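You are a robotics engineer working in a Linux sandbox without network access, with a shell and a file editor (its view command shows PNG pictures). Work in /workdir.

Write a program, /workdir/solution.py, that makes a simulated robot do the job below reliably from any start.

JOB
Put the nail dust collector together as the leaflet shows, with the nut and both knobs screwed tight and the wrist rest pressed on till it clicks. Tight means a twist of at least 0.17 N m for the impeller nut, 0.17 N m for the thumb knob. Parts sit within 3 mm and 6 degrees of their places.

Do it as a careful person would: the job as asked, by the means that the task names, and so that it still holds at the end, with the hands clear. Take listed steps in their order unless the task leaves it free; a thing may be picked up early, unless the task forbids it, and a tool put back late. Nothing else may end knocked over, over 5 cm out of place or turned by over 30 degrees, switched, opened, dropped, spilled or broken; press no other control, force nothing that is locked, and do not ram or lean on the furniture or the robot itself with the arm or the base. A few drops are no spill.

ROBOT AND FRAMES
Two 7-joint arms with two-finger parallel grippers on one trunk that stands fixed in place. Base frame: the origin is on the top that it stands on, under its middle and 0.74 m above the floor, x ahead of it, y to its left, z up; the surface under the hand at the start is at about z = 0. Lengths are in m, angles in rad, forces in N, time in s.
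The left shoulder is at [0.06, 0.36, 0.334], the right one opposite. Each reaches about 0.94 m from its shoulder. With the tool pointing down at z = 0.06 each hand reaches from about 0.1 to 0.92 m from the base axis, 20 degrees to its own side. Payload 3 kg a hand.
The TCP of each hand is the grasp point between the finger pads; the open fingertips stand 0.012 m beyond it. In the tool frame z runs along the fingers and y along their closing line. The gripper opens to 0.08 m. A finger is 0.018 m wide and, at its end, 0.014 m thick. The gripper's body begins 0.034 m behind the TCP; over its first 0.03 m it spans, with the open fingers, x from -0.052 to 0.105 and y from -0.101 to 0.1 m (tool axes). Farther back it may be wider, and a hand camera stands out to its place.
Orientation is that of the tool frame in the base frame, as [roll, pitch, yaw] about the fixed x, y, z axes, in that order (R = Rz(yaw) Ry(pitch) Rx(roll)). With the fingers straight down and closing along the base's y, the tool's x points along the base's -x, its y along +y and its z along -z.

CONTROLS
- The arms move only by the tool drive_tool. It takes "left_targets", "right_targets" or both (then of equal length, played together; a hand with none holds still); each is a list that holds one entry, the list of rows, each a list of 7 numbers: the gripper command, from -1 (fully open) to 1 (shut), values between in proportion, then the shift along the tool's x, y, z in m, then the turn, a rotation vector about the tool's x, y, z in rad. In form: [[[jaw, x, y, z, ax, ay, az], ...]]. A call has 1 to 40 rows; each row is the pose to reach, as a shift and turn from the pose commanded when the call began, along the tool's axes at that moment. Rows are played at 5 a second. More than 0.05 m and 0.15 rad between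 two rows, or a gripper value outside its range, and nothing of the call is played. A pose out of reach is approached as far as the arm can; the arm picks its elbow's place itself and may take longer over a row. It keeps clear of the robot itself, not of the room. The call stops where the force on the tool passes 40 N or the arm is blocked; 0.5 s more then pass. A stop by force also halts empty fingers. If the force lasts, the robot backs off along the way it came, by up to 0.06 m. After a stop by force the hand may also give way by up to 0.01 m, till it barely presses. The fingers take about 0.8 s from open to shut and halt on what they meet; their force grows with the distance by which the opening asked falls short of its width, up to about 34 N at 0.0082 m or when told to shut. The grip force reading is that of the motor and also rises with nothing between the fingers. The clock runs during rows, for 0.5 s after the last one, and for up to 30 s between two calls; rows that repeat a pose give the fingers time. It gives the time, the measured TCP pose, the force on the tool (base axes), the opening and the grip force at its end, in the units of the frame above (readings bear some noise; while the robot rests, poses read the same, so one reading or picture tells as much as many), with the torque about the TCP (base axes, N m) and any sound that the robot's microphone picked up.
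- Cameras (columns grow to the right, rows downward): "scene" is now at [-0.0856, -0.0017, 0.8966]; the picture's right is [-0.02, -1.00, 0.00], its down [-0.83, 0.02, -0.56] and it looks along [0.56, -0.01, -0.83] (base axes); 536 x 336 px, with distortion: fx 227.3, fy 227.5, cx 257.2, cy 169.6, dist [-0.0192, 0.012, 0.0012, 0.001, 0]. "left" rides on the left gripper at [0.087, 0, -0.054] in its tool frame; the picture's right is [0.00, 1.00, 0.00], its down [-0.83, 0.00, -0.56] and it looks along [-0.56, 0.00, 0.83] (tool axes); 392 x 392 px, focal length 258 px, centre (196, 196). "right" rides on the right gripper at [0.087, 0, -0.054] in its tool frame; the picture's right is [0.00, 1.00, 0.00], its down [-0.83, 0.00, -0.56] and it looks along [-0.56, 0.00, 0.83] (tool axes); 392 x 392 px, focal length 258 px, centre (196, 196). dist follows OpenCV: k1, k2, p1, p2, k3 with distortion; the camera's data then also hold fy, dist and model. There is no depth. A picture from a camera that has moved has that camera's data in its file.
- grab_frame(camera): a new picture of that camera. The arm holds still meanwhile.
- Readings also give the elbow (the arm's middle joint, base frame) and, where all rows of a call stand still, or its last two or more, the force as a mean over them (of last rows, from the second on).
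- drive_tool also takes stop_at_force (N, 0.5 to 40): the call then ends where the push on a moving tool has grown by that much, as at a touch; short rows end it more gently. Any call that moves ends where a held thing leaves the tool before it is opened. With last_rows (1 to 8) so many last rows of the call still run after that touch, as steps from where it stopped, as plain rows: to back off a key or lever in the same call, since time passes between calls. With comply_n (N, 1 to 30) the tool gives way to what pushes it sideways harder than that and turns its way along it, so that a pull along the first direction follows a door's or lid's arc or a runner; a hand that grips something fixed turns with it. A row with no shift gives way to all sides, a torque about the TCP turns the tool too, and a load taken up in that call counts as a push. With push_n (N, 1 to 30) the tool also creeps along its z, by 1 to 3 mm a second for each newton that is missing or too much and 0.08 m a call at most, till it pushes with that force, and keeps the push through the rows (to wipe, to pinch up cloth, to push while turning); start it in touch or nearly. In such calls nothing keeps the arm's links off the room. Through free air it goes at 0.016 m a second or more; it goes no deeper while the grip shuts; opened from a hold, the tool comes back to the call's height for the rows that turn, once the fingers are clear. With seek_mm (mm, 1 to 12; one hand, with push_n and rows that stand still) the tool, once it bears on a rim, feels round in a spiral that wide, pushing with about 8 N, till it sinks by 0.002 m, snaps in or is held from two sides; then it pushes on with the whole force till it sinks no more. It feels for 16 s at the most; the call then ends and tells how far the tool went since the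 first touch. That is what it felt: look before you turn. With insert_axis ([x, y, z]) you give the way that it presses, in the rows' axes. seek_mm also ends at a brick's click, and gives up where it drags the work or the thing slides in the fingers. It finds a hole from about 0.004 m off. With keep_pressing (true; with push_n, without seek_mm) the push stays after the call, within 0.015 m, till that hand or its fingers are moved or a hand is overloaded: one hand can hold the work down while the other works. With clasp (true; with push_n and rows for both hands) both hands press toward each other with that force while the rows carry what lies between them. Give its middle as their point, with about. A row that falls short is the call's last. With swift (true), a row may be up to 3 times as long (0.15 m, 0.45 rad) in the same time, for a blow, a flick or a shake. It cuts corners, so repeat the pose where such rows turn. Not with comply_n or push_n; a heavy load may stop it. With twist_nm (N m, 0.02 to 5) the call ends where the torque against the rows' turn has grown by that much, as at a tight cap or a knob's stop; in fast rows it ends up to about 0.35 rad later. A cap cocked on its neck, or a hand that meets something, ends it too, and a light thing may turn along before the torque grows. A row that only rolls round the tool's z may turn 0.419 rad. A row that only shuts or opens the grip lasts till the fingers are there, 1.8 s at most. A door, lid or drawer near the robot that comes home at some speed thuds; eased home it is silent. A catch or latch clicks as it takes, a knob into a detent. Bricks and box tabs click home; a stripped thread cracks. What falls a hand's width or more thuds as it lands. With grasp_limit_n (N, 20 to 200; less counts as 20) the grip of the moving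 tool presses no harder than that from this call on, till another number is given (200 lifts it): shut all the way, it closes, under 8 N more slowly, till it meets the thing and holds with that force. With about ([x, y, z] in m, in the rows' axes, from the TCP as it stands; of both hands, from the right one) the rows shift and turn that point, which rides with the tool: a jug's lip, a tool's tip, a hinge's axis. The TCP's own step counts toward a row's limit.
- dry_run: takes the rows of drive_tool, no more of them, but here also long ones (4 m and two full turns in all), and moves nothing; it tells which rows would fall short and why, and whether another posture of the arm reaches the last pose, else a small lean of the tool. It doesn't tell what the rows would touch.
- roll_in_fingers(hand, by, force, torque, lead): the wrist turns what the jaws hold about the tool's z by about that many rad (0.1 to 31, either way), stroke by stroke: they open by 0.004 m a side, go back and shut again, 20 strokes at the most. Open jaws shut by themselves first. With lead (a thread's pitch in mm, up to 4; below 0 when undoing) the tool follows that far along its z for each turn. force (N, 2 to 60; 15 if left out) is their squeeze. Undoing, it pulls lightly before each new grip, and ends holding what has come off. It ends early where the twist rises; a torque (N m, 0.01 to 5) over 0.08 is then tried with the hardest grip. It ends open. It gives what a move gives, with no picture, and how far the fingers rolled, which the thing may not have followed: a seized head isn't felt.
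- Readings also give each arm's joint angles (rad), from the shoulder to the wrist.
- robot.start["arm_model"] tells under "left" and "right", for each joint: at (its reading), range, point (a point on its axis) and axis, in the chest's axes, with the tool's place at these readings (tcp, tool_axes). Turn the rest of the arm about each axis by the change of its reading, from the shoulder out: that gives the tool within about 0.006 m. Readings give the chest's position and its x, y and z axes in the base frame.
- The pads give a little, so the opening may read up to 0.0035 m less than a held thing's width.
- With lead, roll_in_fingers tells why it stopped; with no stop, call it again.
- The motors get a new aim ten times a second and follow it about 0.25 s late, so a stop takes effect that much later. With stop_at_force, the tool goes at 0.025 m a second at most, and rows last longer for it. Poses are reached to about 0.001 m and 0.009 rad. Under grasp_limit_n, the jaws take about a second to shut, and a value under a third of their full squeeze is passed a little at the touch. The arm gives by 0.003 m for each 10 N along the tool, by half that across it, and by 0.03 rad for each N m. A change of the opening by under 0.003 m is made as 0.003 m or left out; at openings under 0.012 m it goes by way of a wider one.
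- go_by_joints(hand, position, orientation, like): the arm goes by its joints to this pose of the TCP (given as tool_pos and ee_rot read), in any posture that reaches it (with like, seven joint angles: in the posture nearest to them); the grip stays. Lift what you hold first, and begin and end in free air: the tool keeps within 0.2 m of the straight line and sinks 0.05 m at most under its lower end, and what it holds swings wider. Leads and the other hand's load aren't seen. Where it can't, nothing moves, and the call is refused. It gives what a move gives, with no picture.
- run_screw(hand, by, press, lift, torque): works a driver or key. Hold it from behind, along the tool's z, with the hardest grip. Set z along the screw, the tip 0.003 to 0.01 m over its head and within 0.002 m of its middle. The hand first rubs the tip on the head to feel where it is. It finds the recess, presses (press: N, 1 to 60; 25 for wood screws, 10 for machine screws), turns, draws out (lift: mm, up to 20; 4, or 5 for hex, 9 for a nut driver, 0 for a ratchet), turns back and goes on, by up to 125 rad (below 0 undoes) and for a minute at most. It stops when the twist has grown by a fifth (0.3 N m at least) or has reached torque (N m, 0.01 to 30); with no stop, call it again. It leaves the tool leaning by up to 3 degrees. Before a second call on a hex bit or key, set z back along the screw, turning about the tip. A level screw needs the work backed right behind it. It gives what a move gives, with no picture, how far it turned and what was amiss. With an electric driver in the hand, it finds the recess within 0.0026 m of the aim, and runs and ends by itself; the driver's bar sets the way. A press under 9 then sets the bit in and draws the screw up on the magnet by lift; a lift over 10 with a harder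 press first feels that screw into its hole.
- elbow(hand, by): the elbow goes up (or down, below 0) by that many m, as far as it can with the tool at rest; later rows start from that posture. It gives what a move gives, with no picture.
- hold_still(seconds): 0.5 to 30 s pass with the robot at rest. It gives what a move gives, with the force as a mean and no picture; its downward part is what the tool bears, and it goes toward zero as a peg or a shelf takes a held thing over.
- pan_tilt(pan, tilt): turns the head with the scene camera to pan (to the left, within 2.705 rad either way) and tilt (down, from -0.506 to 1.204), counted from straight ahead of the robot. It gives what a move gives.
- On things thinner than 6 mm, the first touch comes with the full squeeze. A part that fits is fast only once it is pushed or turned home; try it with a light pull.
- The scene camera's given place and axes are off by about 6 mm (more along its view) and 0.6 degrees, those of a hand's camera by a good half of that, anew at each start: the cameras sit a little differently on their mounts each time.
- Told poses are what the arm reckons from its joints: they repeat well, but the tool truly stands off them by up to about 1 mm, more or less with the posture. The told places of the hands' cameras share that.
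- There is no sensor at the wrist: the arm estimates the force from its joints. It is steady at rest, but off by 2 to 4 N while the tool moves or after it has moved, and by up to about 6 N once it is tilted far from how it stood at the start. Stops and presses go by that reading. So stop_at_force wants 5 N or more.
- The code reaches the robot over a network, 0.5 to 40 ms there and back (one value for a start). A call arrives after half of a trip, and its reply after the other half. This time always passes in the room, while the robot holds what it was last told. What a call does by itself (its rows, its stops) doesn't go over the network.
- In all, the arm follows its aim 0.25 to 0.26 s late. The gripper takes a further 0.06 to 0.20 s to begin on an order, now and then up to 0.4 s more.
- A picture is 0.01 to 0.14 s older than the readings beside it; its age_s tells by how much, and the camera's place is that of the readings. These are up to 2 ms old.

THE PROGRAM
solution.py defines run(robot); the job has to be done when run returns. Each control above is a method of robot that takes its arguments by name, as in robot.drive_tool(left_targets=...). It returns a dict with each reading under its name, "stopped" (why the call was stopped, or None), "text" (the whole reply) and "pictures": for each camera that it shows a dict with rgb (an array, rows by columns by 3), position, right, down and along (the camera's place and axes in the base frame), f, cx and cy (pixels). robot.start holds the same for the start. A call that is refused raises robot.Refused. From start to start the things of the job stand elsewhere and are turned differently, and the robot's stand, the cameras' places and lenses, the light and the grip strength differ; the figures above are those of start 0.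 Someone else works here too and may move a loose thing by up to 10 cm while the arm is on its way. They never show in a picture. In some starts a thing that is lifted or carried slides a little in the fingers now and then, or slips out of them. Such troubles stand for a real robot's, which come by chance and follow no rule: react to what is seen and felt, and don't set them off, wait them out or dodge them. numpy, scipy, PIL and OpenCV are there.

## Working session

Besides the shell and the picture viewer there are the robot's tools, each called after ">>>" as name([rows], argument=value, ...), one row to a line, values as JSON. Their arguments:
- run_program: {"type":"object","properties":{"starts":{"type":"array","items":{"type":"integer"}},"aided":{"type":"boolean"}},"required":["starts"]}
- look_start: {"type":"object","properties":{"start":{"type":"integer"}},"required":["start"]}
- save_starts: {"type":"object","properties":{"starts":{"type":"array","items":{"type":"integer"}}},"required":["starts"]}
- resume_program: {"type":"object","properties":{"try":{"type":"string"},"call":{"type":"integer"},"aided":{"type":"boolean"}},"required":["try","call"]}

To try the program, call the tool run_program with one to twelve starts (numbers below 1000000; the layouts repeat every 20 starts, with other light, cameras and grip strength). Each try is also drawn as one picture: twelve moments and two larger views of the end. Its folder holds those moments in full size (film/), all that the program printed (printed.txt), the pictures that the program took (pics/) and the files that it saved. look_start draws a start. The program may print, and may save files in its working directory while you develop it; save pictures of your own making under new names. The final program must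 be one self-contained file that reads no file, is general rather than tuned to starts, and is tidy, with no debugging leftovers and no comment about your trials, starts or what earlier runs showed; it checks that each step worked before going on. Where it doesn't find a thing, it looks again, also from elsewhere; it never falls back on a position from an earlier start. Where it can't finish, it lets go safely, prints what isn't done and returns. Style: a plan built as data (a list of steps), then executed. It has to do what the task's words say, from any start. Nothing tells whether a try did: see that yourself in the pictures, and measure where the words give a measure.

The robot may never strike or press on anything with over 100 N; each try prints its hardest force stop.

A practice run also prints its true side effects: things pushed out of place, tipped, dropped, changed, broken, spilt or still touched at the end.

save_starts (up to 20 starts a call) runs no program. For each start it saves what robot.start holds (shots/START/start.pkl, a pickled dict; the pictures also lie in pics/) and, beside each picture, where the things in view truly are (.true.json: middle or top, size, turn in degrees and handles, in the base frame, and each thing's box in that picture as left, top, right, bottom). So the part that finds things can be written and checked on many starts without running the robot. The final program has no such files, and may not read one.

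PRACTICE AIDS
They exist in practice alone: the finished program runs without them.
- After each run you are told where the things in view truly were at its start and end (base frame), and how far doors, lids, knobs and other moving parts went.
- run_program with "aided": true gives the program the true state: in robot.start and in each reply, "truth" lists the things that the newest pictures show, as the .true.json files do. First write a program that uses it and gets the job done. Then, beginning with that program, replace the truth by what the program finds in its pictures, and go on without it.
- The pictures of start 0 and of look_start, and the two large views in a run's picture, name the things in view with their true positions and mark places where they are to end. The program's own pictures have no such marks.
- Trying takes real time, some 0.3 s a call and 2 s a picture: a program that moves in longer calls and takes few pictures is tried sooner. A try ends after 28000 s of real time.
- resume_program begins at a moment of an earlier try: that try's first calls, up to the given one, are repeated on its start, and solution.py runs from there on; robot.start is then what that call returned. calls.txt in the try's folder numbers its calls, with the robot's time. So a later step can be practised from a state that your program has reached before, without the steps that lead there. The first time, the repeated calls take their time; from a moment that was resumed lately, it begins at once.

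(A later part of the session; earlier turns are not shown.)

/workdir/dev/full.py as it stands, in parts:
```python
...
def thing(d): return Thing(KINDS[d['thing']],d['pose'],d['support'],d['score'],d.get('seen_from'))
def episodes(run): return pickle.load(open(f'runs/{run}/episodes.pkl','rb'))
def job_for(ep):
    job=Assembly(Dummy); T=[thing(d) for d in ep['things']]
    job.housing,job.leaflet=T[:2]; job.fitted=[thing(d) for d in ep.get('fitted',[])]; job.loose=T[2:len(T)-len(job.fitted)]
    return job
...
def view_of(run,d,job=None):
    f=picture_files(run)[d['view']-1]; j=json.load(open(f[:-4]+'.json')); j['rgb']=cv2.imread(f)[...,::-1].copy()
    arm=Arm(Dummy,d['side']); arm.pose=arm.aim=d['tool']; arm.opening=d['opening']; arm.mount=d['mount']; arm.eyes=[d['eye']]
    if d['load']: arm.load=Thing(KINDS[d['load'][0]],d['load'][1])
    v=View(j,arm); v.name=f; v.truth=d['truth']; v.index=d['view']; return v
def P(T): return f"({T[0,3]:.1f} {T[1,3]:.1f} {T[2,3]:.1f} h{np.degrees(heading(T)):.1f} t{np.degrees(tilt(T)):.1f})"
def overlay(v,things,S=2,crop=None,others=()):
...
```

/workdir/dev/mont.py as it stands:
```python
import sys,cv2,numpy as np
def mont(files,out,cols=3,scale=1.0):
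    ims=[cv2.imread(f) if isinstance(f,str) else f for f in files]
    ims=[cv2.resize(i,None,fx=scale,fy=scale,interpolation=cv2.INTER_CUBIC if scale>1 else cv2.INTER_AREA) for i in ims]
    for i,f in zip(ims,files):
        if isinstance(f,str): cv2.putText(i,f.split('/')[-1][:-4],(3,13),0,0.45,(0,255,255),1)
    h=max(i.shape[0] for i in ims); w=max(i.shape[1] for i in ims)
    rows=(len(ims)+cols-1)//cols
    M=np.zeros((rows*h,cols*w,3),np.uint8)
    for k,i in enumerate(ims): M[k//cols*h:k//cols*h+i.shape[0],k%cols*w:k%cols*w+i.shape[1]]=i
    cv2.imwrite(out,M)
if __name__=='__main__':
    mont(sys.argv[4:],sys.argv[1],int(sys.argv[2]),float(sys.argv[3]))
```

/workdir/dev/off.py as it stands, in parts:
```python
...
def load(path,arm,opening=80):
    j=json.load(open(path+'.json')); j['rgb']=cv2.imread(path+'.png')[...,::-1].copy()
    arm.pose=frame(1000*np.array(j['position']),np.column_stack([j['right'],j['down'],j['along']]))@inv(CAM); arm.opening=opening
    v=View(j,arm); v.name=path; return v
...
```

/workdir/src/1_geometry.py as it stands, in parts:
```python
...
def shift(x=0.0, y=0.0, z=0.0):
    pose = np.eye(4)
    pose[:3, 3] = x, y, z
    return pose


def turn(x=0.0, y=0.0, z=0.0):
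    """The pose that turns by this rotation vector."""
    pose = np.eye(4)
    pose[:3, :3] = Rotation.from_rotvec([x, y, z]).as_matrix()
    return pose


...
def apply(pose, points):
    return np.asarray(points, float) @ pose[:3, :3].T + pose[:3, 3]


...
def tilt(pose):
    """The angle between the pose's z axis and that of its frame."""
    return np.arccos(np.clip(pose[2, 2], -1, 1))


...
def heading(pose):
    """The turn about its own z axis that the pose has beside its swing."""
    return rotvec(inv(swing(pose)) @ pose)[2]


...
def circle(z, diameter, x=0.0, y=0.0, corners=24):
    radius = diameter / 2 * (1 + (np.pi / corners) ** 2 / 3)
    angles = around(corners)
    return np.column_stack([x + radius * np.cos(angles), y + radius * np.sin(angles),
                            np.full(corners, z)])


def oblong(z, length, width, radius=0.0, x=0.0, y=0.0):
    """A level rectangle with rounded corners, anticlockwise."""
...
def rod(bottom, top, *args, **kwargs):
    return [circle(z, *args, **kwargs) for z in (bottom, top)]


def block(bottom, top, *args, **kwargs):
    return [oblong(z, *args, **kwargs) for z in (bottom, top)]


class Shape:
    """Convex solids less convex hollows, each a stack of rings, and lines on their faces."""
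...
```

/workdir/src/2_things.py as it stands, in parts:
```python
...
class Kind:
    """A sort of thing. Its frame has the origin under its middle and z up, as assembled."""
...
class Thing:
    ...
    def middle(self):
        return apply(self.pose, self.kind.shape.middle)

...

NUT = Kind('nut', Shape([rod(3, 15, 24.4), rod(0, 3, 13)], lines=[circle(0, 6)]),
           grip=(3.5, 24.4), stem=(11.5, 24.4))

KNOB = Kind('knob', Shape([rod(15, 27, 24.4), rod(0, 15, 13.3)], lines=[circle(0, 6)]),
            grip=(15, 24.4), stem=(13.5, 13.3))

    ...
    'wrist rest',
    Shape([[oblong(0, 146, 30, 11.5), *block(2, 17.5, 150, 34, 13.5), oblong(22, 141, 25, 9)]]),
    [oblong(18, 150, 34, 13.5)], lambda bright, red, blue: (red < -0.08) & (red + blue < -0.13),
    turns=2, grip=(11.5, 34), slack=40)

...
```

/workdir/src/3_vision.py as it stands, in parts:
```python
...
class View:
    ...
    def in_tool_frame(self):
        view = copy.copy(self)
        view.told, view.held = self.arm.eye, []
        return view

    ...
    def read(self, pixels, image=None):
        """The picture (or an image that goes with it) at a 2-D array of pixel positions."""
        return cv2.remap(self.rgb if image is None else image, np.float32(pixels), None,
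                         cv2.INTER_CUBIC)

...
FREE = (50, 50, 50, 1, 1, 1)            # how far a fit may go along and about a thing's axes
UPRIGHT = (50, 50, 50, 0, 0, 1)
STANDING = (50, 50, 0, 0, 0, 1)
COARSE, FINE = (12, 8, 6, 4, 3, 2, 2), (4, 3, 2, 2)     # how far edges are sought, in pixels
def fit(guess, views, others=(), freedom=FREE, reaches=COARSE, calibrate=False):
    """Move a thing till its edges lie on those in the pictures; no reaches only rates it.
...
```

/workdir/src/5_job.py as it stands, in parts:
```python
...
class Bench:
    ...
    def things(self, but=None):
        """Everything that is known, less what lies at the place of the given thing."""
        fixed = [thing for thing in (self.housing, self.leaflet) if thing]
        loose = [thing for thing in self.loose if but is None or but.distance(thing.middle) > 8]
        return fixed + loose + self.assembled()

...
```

View /tmp/a.png

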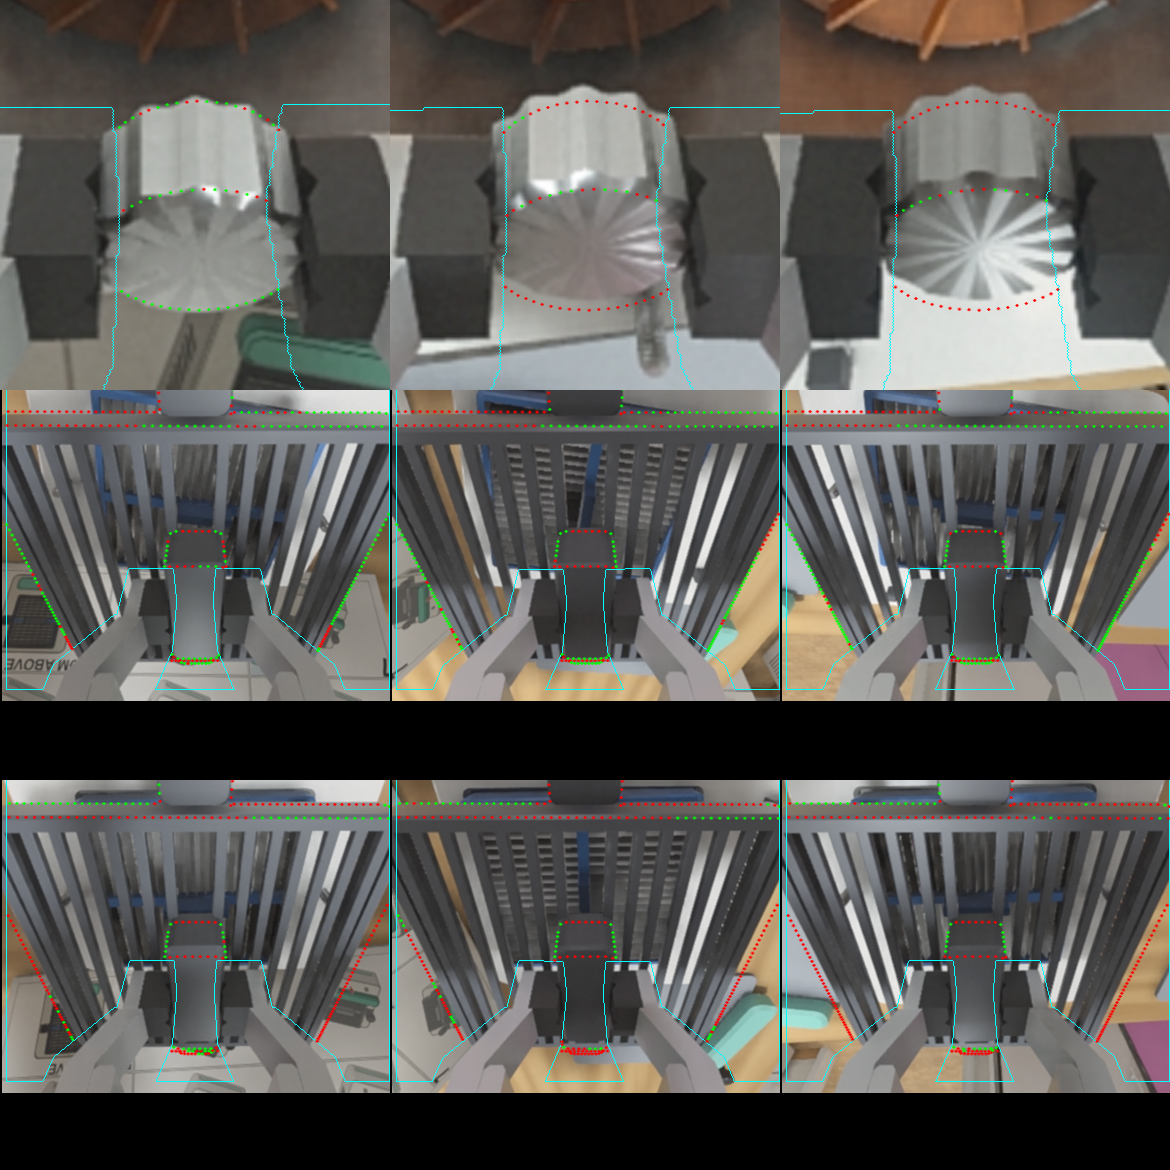

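```bash
cd /workdir && cat > dev/d5.py <<'E'
exec(open('dev/full.py').read())
import itertools
def rest(b0=0,h1=2,h2=17.5,h3=22,L=150,W=34,l3=141,w3=25,l0=146,w0=30):
    return Kind('wrist rest',Shape([[oblong(b0,l0,w0,w0*.39),*block(h1,h2,L,W,13.5),oblong(h3,l3,w3,w3*.36)]]),turns=2)
data=[]
for s in (0,1,3):
    run=f'019_start{s}'
    for ep in episodes(run):
        r=ep.get('result')
        if ep['name'] in('identify','look_at_seat') and r and r['thing']=='wrist rest':
            V=[view_of(run,d) for d in (ep['args'][1] if ep['name']=='identify' else ep['views'])]
            T=thing(r); mid=T.middle; z=6 if ep['name']=='identify' else 60
            data.append((V,shift(mid[0],mid[1],z)@turn(z=heading(T.pose)),job_for(ep).things(but=T)))
def ev(p,show=False):
    k=rest(**p); tot=0
    for V,T,O in data:
        t=fit(Thing(k,T),V,O,STANDING,(2,2)); tot+=t.support
        if show: f=fit(t,V,O,FREE,COARSE); print(P(t.pose),round(t.support,2),P(f.pose),round(f.support,2))
    return tot/len(data)
p=dict(h1=2,h2=17.5,h3=22,L=150,W=34,l3=141,w3=25,l0=146,w0=30); best=ev(p,True); print(best)
for st in (1,1,.5):
    for k in p:
        for d in (st,-st):
            while True:
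                q=dict(p); q[k]+=d
                if q['h1']<=0 or q['w0']>q['W'] or q['l0']>q['L']: break
                e=ev(q)
                if e>best+1e-4: p,best=q,e
                else: break
    print(p,best)
ev(p,True)
V,T,O=data[-1]; V2,T2,O2=data[-2]
cv2.imwrite('/tmp/a.png',np.vstack([np.hstack([overlay(v,[fit(Thing(rest(**p),T),V,O,STANDING,(2,2))],S=2,crop=240,others=O) for v in V]) for V,T,O in data[-2:]]))
E
time python3 dev/d5.py
```

```text
(621.3 -417.6 6.0 h107.2 t0.0) 0.73 (621.3 -417.7 7.0 h107.2 t0.3) 0.88
(617.9 -417.3 6.0 h107.8 t0.0) 0.69 (617.7 -417.5 7.1 h107.8 t1.1) 0.87
(605.1 -82.3 60.0 h86.3 t0.0) 0.68 (604.7 -82.4 60.9 h86.3 t2.3) 0.79
(654.9 -390.0 6.0 h132.1 t0.0) 0.71 (654.9 -390.0 7.3 h132.0 t0.2) 0.85
(597.8 -86.0 60.0 h91.2 t0.0) 0.71 (596.8 -86.1 61.1 h91.1 t5.4) 0.81
(631.1 -417.1 6.0 h73.3 t0.0) 0.73 (630.4 -417.3 7.2 h73.3 t2.4) 0.83
(560.1 -161.8 60.0 h84.8 t0.0) 0.67 (559.5 -161.7 61.1 h84.8 t4.7) 0.83
0.7044287757421638
{'h1': 4, 'h2': 18.5, 'h3': 23, 'L': 150, 'W': 34, 'l3': 140, 'w3': 24, 'l0': 146, 'w0': 29} 0.8563678039882471
{'h1': 4, 'h2': 18.5, 'h3': 23, 'L': 150, 'W': 34, 'l3': 140, 'w3': 24, 'l0': 146, 'w0': 29} 0.8563678039882471
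{'h1': 4.5, 'h2': 18.5, 'h3': 23, 'L': 150.5, 'W': 34, 'l3': 140.5, 'w3': 23.5, 'l0': 146, 'w0': 29.5} 0.8649975848424116
(621.2 -417.7 6.0 h107.2 t0.0) 0.87 (621.4 -417.6 5.8 h107.2 t0.9) 0.88
(617.8 -417.5 6.0 h107.8 t0.0) 0.84 (618.0 -417.2 5.9 h107.7 t1.3) 0.85
(604.9 -82.4 60.0 h86.1 t0.0) 0.83 (604.6 -82.3 59.9 h86.1 t2.0) 0.86
(654.9 -390.1 6.0 h132.0 t0.0) 0.89 (654.8 -390.1 6.2 h132.0 t0.3) 0.9
(597.3 -86.1 60.0 h91.1 t0.0) 0.87 (597.1 -86.1 60.1 h91.1 t1.1) 0.88
(630.5 -417.3 6.0 h73.2 t0.0) 0.89 (630.4 -417.3 6.1 h73.2 t0.7) 0.89
(559.8 -161.8 60.0 h84.8 t0.0) 0.86 (559.4 -161.5 60.0 h84.9 t3.4) 0.85
real	0m10.336s
user	0m9.432s
sys	0m0.255s
```

View /tmp/a.png

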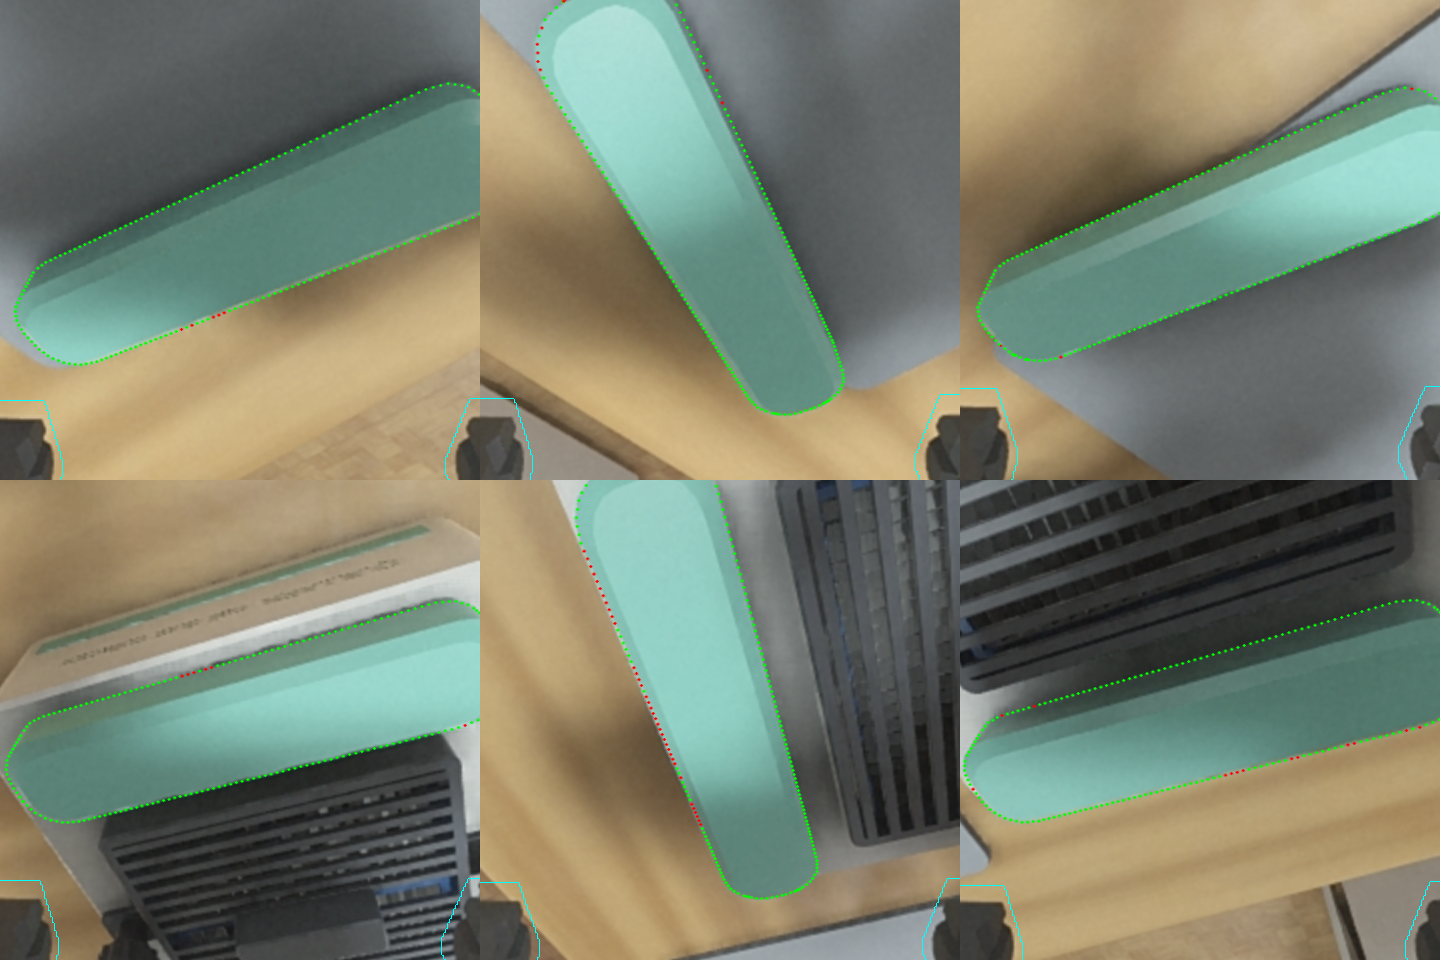

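```bash
cd /workdir && cat > dev/d6.py <<'E'
exec(open('dev/full.py').read())
def mk(name,lo,hi,D,d,b=0):
    return Kind(name,Shape([rod(lo,hi,D),rod(b,lo,d)],lines=[circle(b,6)]))
for name,p in (('nut',dict(lo=3,hi=15,D=24.4,d=13)),('knob',dict(lo=15,hi=27,D=24.4,d=13.3))):
  data=[]
  for s in (0,1,3,12):
    run=f'019_start{s}'
    for ep in episodes(run):
        r=ep.get('result')
        if ep['name'] in('identify',) and r and r['thing']==name:
            T=thing(r); t=tilt(T.pose); H=p['hi']
            if .1<t<3: continue
            V=[view_of(run,d) for d in ep['args'][1]]
            zz=T.pose[2,3]-(H if t>1 else 0); z=min((0,6,60),key=lambda z:abs(z-zz))
            data.append((V,shift(*T.middle[:2],z+(H if t>1 else 0))@turn(y=np.pi*(t>1)),job_for(ep).things(but=T)))
  def ev(p,show=False):
    k=mk(name,**p); tot=0
    for V,T,O in data:
        t=fit(Thing(k,T),V,O,STANDING,(2,2)); tot+=t.support
        if show: f=fit(t,V,O,UPRIGHT,COARSE); print(P(t.pose),round(t.support,2),P(f.pose),round(f.support,2))
    return tot/len(data)
  best=ev(p); print(name,len(data),best)
  for st in (.5,.25):
    for k in p:
        for d in (st,-st):
            while True:
                q=dict(p); q[k]+=d; e=ev(q)
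                if e>best+1e-4: p,best=q,e
                else: break
    print(p,best)
  ev(p,True)
E
time python3 dev/d6.py
```

```text
nut 5 0.5950047538032959
{'lo': 2.5, 'hi': 14.5, 'D': 24.4, 'd': 13} 0.6276808306329806
{'lo': 2.5, 'hi': 14.5, 'D': 24.65, 'd': 13} 0.6308982799557132
(619.3 -211.5 0.0 h0.0 t0.0) 0.68 (619.3 -211.5 0.0 h0.0 t0.0) 0.68
(608.2 -80.5 60.0 h0.0 t0.0) 0.58 (608.2 -80.4 59.7 h0.0 t0.0) 0.59
(467.0 -318.5 6.0 h0.0 t0.0) 0.66 (467.1 -318.5 5.6 h0.0 t0.0) 0.69
(561.4 -85.3 60.0 h0.0 t0.0) 0.6 (561.3 -85.3 60.3 h0.0 t0.0) 0.62
(457.6 -174.6 6.0 h0.0 t0.0) 0.64 (457.6 -174.6 5.7 h0.0 t0.0) 0.64
knob 13 0.6453189104595182
{'lo': 14.0, 'hi': 26.0, 'D': 24.9, 'd': 13.8} 0.7176015993326068
{'lo': 14.25, 'hi': 26.0, 'D': 24.65, 'd': 13.55} 0.7227537306887619
(401.2 -215.4 27.0 h0.0 t180.0) 0.78 (401.2 -215.4 27.2 h0.0 t180.0) 0.79
(605.5 -82.5 60.0 h0.0 t0.0) 0.68 (605.4 -82.5 60.5 h0.0 t0.0) 0.7
(426.7 -366.9 6.0 h0.0 t0.0) 0.69 (426.7 -366.9 5.9 h0.0 t0.0) 0.69
(519.3 -291.7 6.0 h0.0 t0.0) 0.72 (519.3 -291.7 5.9 h0.0 t0.0) 0.71
(519.2 -291.8 6.0 h0.0 t0.0) 0.73 (519.2 -291.8 5.8 h0.0 t0.0) 0.73
(624.6 -215.4 0.0 h0.0 t0.0) 0.74 (624.6 -215.4 0.1 h0.0 t0.0) 0.74
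(643.2 -536.5 0.0 h0.0 t0.0) 0.72 (643.1 -536.6 0.6 h0.0 t0.0) 0.77
(559.5 -268.1 27.0 h0.0 t180.0) 0.77 (559.5 -268.4 27.6 h0.0 t180.0) 0.78
(559.3 -268.2 27.0 h0.0 t180.0) 0.74 (559.3 -268.3 27.4 h0.0 t180.0) 0.77
(560.5 -159.9 60.0 h0.0 t0.0) 0.69 (560.4 -160.0 60.6 h0.0 t0.0) 0.73
(643.2 -536.4 0.0 h0.0 t0.0) 0.73 (643.2 -536.4 0.2 h0.0 t0.0) 0.73
(494.2 -228.2 6.0 h0.0 t0.0) 0.71 (494.2 -228.2 6.0 h0.0 t0.0) 0.71
(494.3 -228.2 6.0 h0.0 t0.0) 0.71 (494.3 -228.1 5.8 h0.0 t0.0) 0.72
real	0m6.365s
user	0m6.280s
sys	0m0.147s
```

```bash
cd /workdir && cp -r src dev/src_v2 && python3 - <<'E'
import re
def sub(path, old, new, count=1):
    s=open(path).read(); assert s.count(old)>=1,(path,old); open(path,'w').write(s.replace(old,new,count))
T='src/2_things.py'
sub(T,"rod(3, 15, 24.4), rod(0, 3, 13)","rod(2.5, 14.4, 24.5), rod(0, 2.5, 13)")
sub(T,"grip=(3.5, 24.4), stem=(11.5, 24.4))","grip=(3.5, 24.4), stem=(11, 24.4))")
sub(T,"rod(15, 27, 24.4), rod(0, 15, 13.3)","rod(14.2, 26.2, 24.5), rod(0, 14.2, 13.5)")
sub(T,"grip=(15, 24.4), stem=(13.5, 13.3))","grip=(14.5, 24.4), stem=(12.7, 13.3))")
sub(T,"""    Shape([[oblong(0, 146, 30, 11.5), *block(2, 17.5, 150, 34, 13.5), oblong(22, 141, 25, 9)]]),
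""","""    Shape([[oblong(0, 146, 29.5, 11.5), *block(4.5, 18.5, 150.5, 34, 13.5),
            oblong(23, 140.5, 23.5, 8.5)]], lines=[oblong(23, 140.5, 23.5, 8.5)]),
""")
sub(T,"turns=2, grip=(11.5, 34), slack=40)","turns=2, grip=(12.3, 34), slack=40)")
E
cat > dev/d7.py <<'E'
exec(open('dev/full.py').read())
for s in (0,1,3,12):
    run=f'019_start{s}'
    for ep in episodes(run):
        r=ep.get('result')
        if ep['name'] in('identify','look_at_seat') and r and r['thing']=='wrist rest':
            V=[view_of(run,d) for d in (ep['args'][1] if ep['name']=='identify' else ep['views'])]
            T=thing(r); f=fit(T,V,job_for(ep).things(but=T)); print('rest',P(f.pose),round(f.support,2))
        if ep['name']=='check_load':
            out=[]
            for d in ep['args'][1]:
                v=view_of(run,d); load=v.arm.load
                sl=np.arange(-3,10,.5); sc=[fit(Thing(load.kind,shift(z=z)@load.pose),[v.in_tool_frame()],reaches=()) for z in sl]
                k=np.argmax([t.score for t in sc]); far=[t.support for z,t in zip(sl,sc) if abs(z-sl[k])>1.6]
                key={'nut':'impeller nut','knob':'thumb knob','impeller':'fan impeller'}.get(load.kind.name,load.kind.name)
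                tr=[apply(inv(v.arm.pose),1000*np.array(t['centre']))-load.middle for t in v.truth if key in t['name'] and 'board' not in t['name']]
                tr=[t[2] for t in tr if norm(t)<20]
                out.append(f'{sl[k]:4.1f} ({sc[k].support:.2f}/{max(far):.2f}) true {tr[0] if tr else np.nan:4.1f}')
            print(s,f'{load.kind.name:10}',' | '.join(out))
E
time python3 dev/d7.py
```

```text
0 impeller    0.0 (0.79/0.43) true  0.2 |  0.0 (0.83/0.43) true -0.5 |  0.0 (0.81/0.41) true  0.2
0 nut        -1.0 (0.58/0.32) true -1.0 | -1.0 (0.53/0.22) true -1.5 | -0.5 (0.59/0.27) true -1.0
0 filter      0.0 (0.73/0.42) true -0.9 |  0.0 (0.70/0.43) true -1.1 |  0.0 (0.75/0.42) true -0.3
0 grille      0.0 (0.73/0.49) true -0.7 |  0.0 (0.73/0.49) true -0.6 |  0.0 (0.72/0.49) true  0.0
0 knob        0.0 (0.72/0.24) true  0.6
0 knob       -1.0 (0.67/0.36) true -1.4 | -1.0 (0.72/0.23) true -1.7 | -1.0 (0.71/0.26) true -1.2
0 knob       -1.0 (0.66/0.22) true -1.3 | -1.0 (0.59/0.21) true -1.5 | -1.0 (0.69/0.27) true -1.7
rest (622.0 -417.4 6.0 h107.1 t4.4) 0.62
rest (618.5 -417.2 6.1 h107.7 t4.4) 0.63
0 wrist rest  1.5 (0.38/0.38) true  1.8 |  0.0 (0.44/0.42) true  1.9 |  0.0 (0.41/0.40) true  1.8
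rest (605.7 -82.6 60.1 h86.0 t4.4) 0.58
1 impeller   -0.5 (0.79/0.43) true  0.3 | -0.5 (0.79/0.45) true -0.6 | -0.5 (0.77/0.43) true -0.4
1 nut        -0.5 (0.59/0.26) true -1.2 | -0.5 (0.61/0.33) true -1.1 | -0.5 (0.57/0.29) true -1.2
1 filter      0.0 (0.66/0.52) true -0.3 |  0.0 (0.67/0.54) true  0.1 |  0.0 (0.67/0.50) true -0.5
1 grille      0.0 (0.79/0.47) true -0.4 |  0.0 (0.81/0.54) true -0.6 |  0.0 (0.81/0.47) true -0.2
1 knob       -1.5 (0.67/0.25) true -0.9 | -1.0 (0.70/0.23) true -1.3 | -1.0 (0.66/0.34) true -1.2
1 knob       -1.5 (0.66/0.31) true -1.7 | -1.5 (0.65/0.30) true -1.1 | -1.5 (0.73/0.29) true -1.4
rest (655.8 -389.3 5.9 h132.1 t5.0) 0.63
1 wrist rest  0.5 (0.45/0.36) true  1.7 |  0.5 (0.47/0.36) true  1.6 |  1.0 (0.43/0.34) true  1.4
rest (597.8 -86.2 60.2 h91.0 t4.0) 0.62
3 impeller   -0.5 (0.79/0.49) true -0.4 | -0.5 (0.82/0.48) true -0.5 | -0.5 (0.79/0.46) true -0.2
3 nut        -0.5 (0.65/0.26) true -1.0 |  1.0 (0.62/0.28) true  1.1 |  1.0 (0.61/0.33) true  0.9
3 filter      0.0 (0.71/0.37) true -0.2 |  0.0 (0.64/0.38) true  0.1 |  0.0 (0.68/0.39) true -0.3
3 grille      0.0 (0.69/0.43) true -0.6 |  0.0 (0.67/0.43) true -0.8 |  0.0 (0.70/0.43) true -0.6
3 grille      3.0 (0.70/0.46) true  2.4 |  3.0 (0.66/0.47) true  2.6 |  3.0 (0.68/0.45) true  3.0
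3 knob        1.0 (0.68/0.37) true -0.3
3 knob       -1.0 (0.68/0.36) true -1.6 | -0.5 (0.71/0.30) true -1.4 | -1.0 (0.71/0.37) true -1.1
3 knob       -1.0 (0.69/0.47) true -2.1 | -1.0 (0.59/0.30) true -1.5 | -1.0 (0.72/0.30) true -1.4
rest (630.0 -417.2 6.3 h73.2 t4.0) 0.69
3 wrist rest  1.5 (0.45/0.42) true  1.4 |  1.5 (0.46/0.45) true  1.6 |  1.5 (0.44/0.44) true  1.6
rest (559.3 -161.5 60.3 h84.8 t4.3) 0.66
12 impeller    0.0 (0.79/0.51) true  0.2 |  0.0 (0.76/0.49) true  0.4 |  0.0 (0.81/0.53) true -0.2
12 nut        -0.5 (0.67/0.32) true -1.5 | -0.5 (0.46/0.33) true -1.4 | -0.5 (0.61/0.33) true -1.3
12 filter     -0.5 (0.76/0.46) true -0.6 | -0.5 (0.70/0.49) true  0.1 | -0.5 (0.76/0.47) true -0.7
12 grille     -0.5 (0.71/0.40) true -0.2 | -0.5 (0.71/0.45) true -0.3 | -0.5 (0.73/0.47) true -0.3
12 knob       -1.0 (0.67/0.43) true -1.9 | -0.5 (0.68/0.36) true -1.7 | -1.0 (0.70/0.37) true -1.8
real	0m4.290s
user	0m4.227s
sys	0m0.136s
```

```bash
cd /workdir && python3 - <<'E'
def sub(path, old, new, count=1):
    s=open(path).read(); assert s.count(old)>=1,(path,old); open(path,'w').write(s.replace(old,new,count))
sub('src/2_things.py',"]], lines=[oblong(23, 140.5, 23.5, 8.5)]),","]]),")
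E
python3 dev/d7.py | grep rest
```

```text
rest (621.4 -417.6 5.9 h107.2 t0.9) 0.88
rest (617.9 -417.2 5.9 h107.7 t1.2) 0.85
0 wrist rest  1.5 (0.66/0.46) true  1.8 |  1.5 (0.77/0.55) true  1.9 |  1.5 (0.72/0.52) true  1.8
rest (604.6 -82.3 59.9 h86.1 t2.0) 0.86
rest (654.8 -390.1 6.2 h132.0 t0.3) 0.9
1 wrist rest  1.0 (0.75/0.42) true  1.7 |  1.5 (0.76/0.49) true  1.6 |  1.5 (0.74/0.43) true  1.4
rest (597.1 -86.1 60.1 h91.1 t1.2) 0.88
rest (630.4 -417.3 6.1 h73.2 t0.7) 0.89
3 wrist rest  1.5 (0.79/0.55) true  1.4 |  1.5 (0.83/0.53) true  1.6 |  1.5 (0.79/0.53) true  1.6
rest (559.4 -161.5 60.1 h84.9 t3.5) 0.85
```

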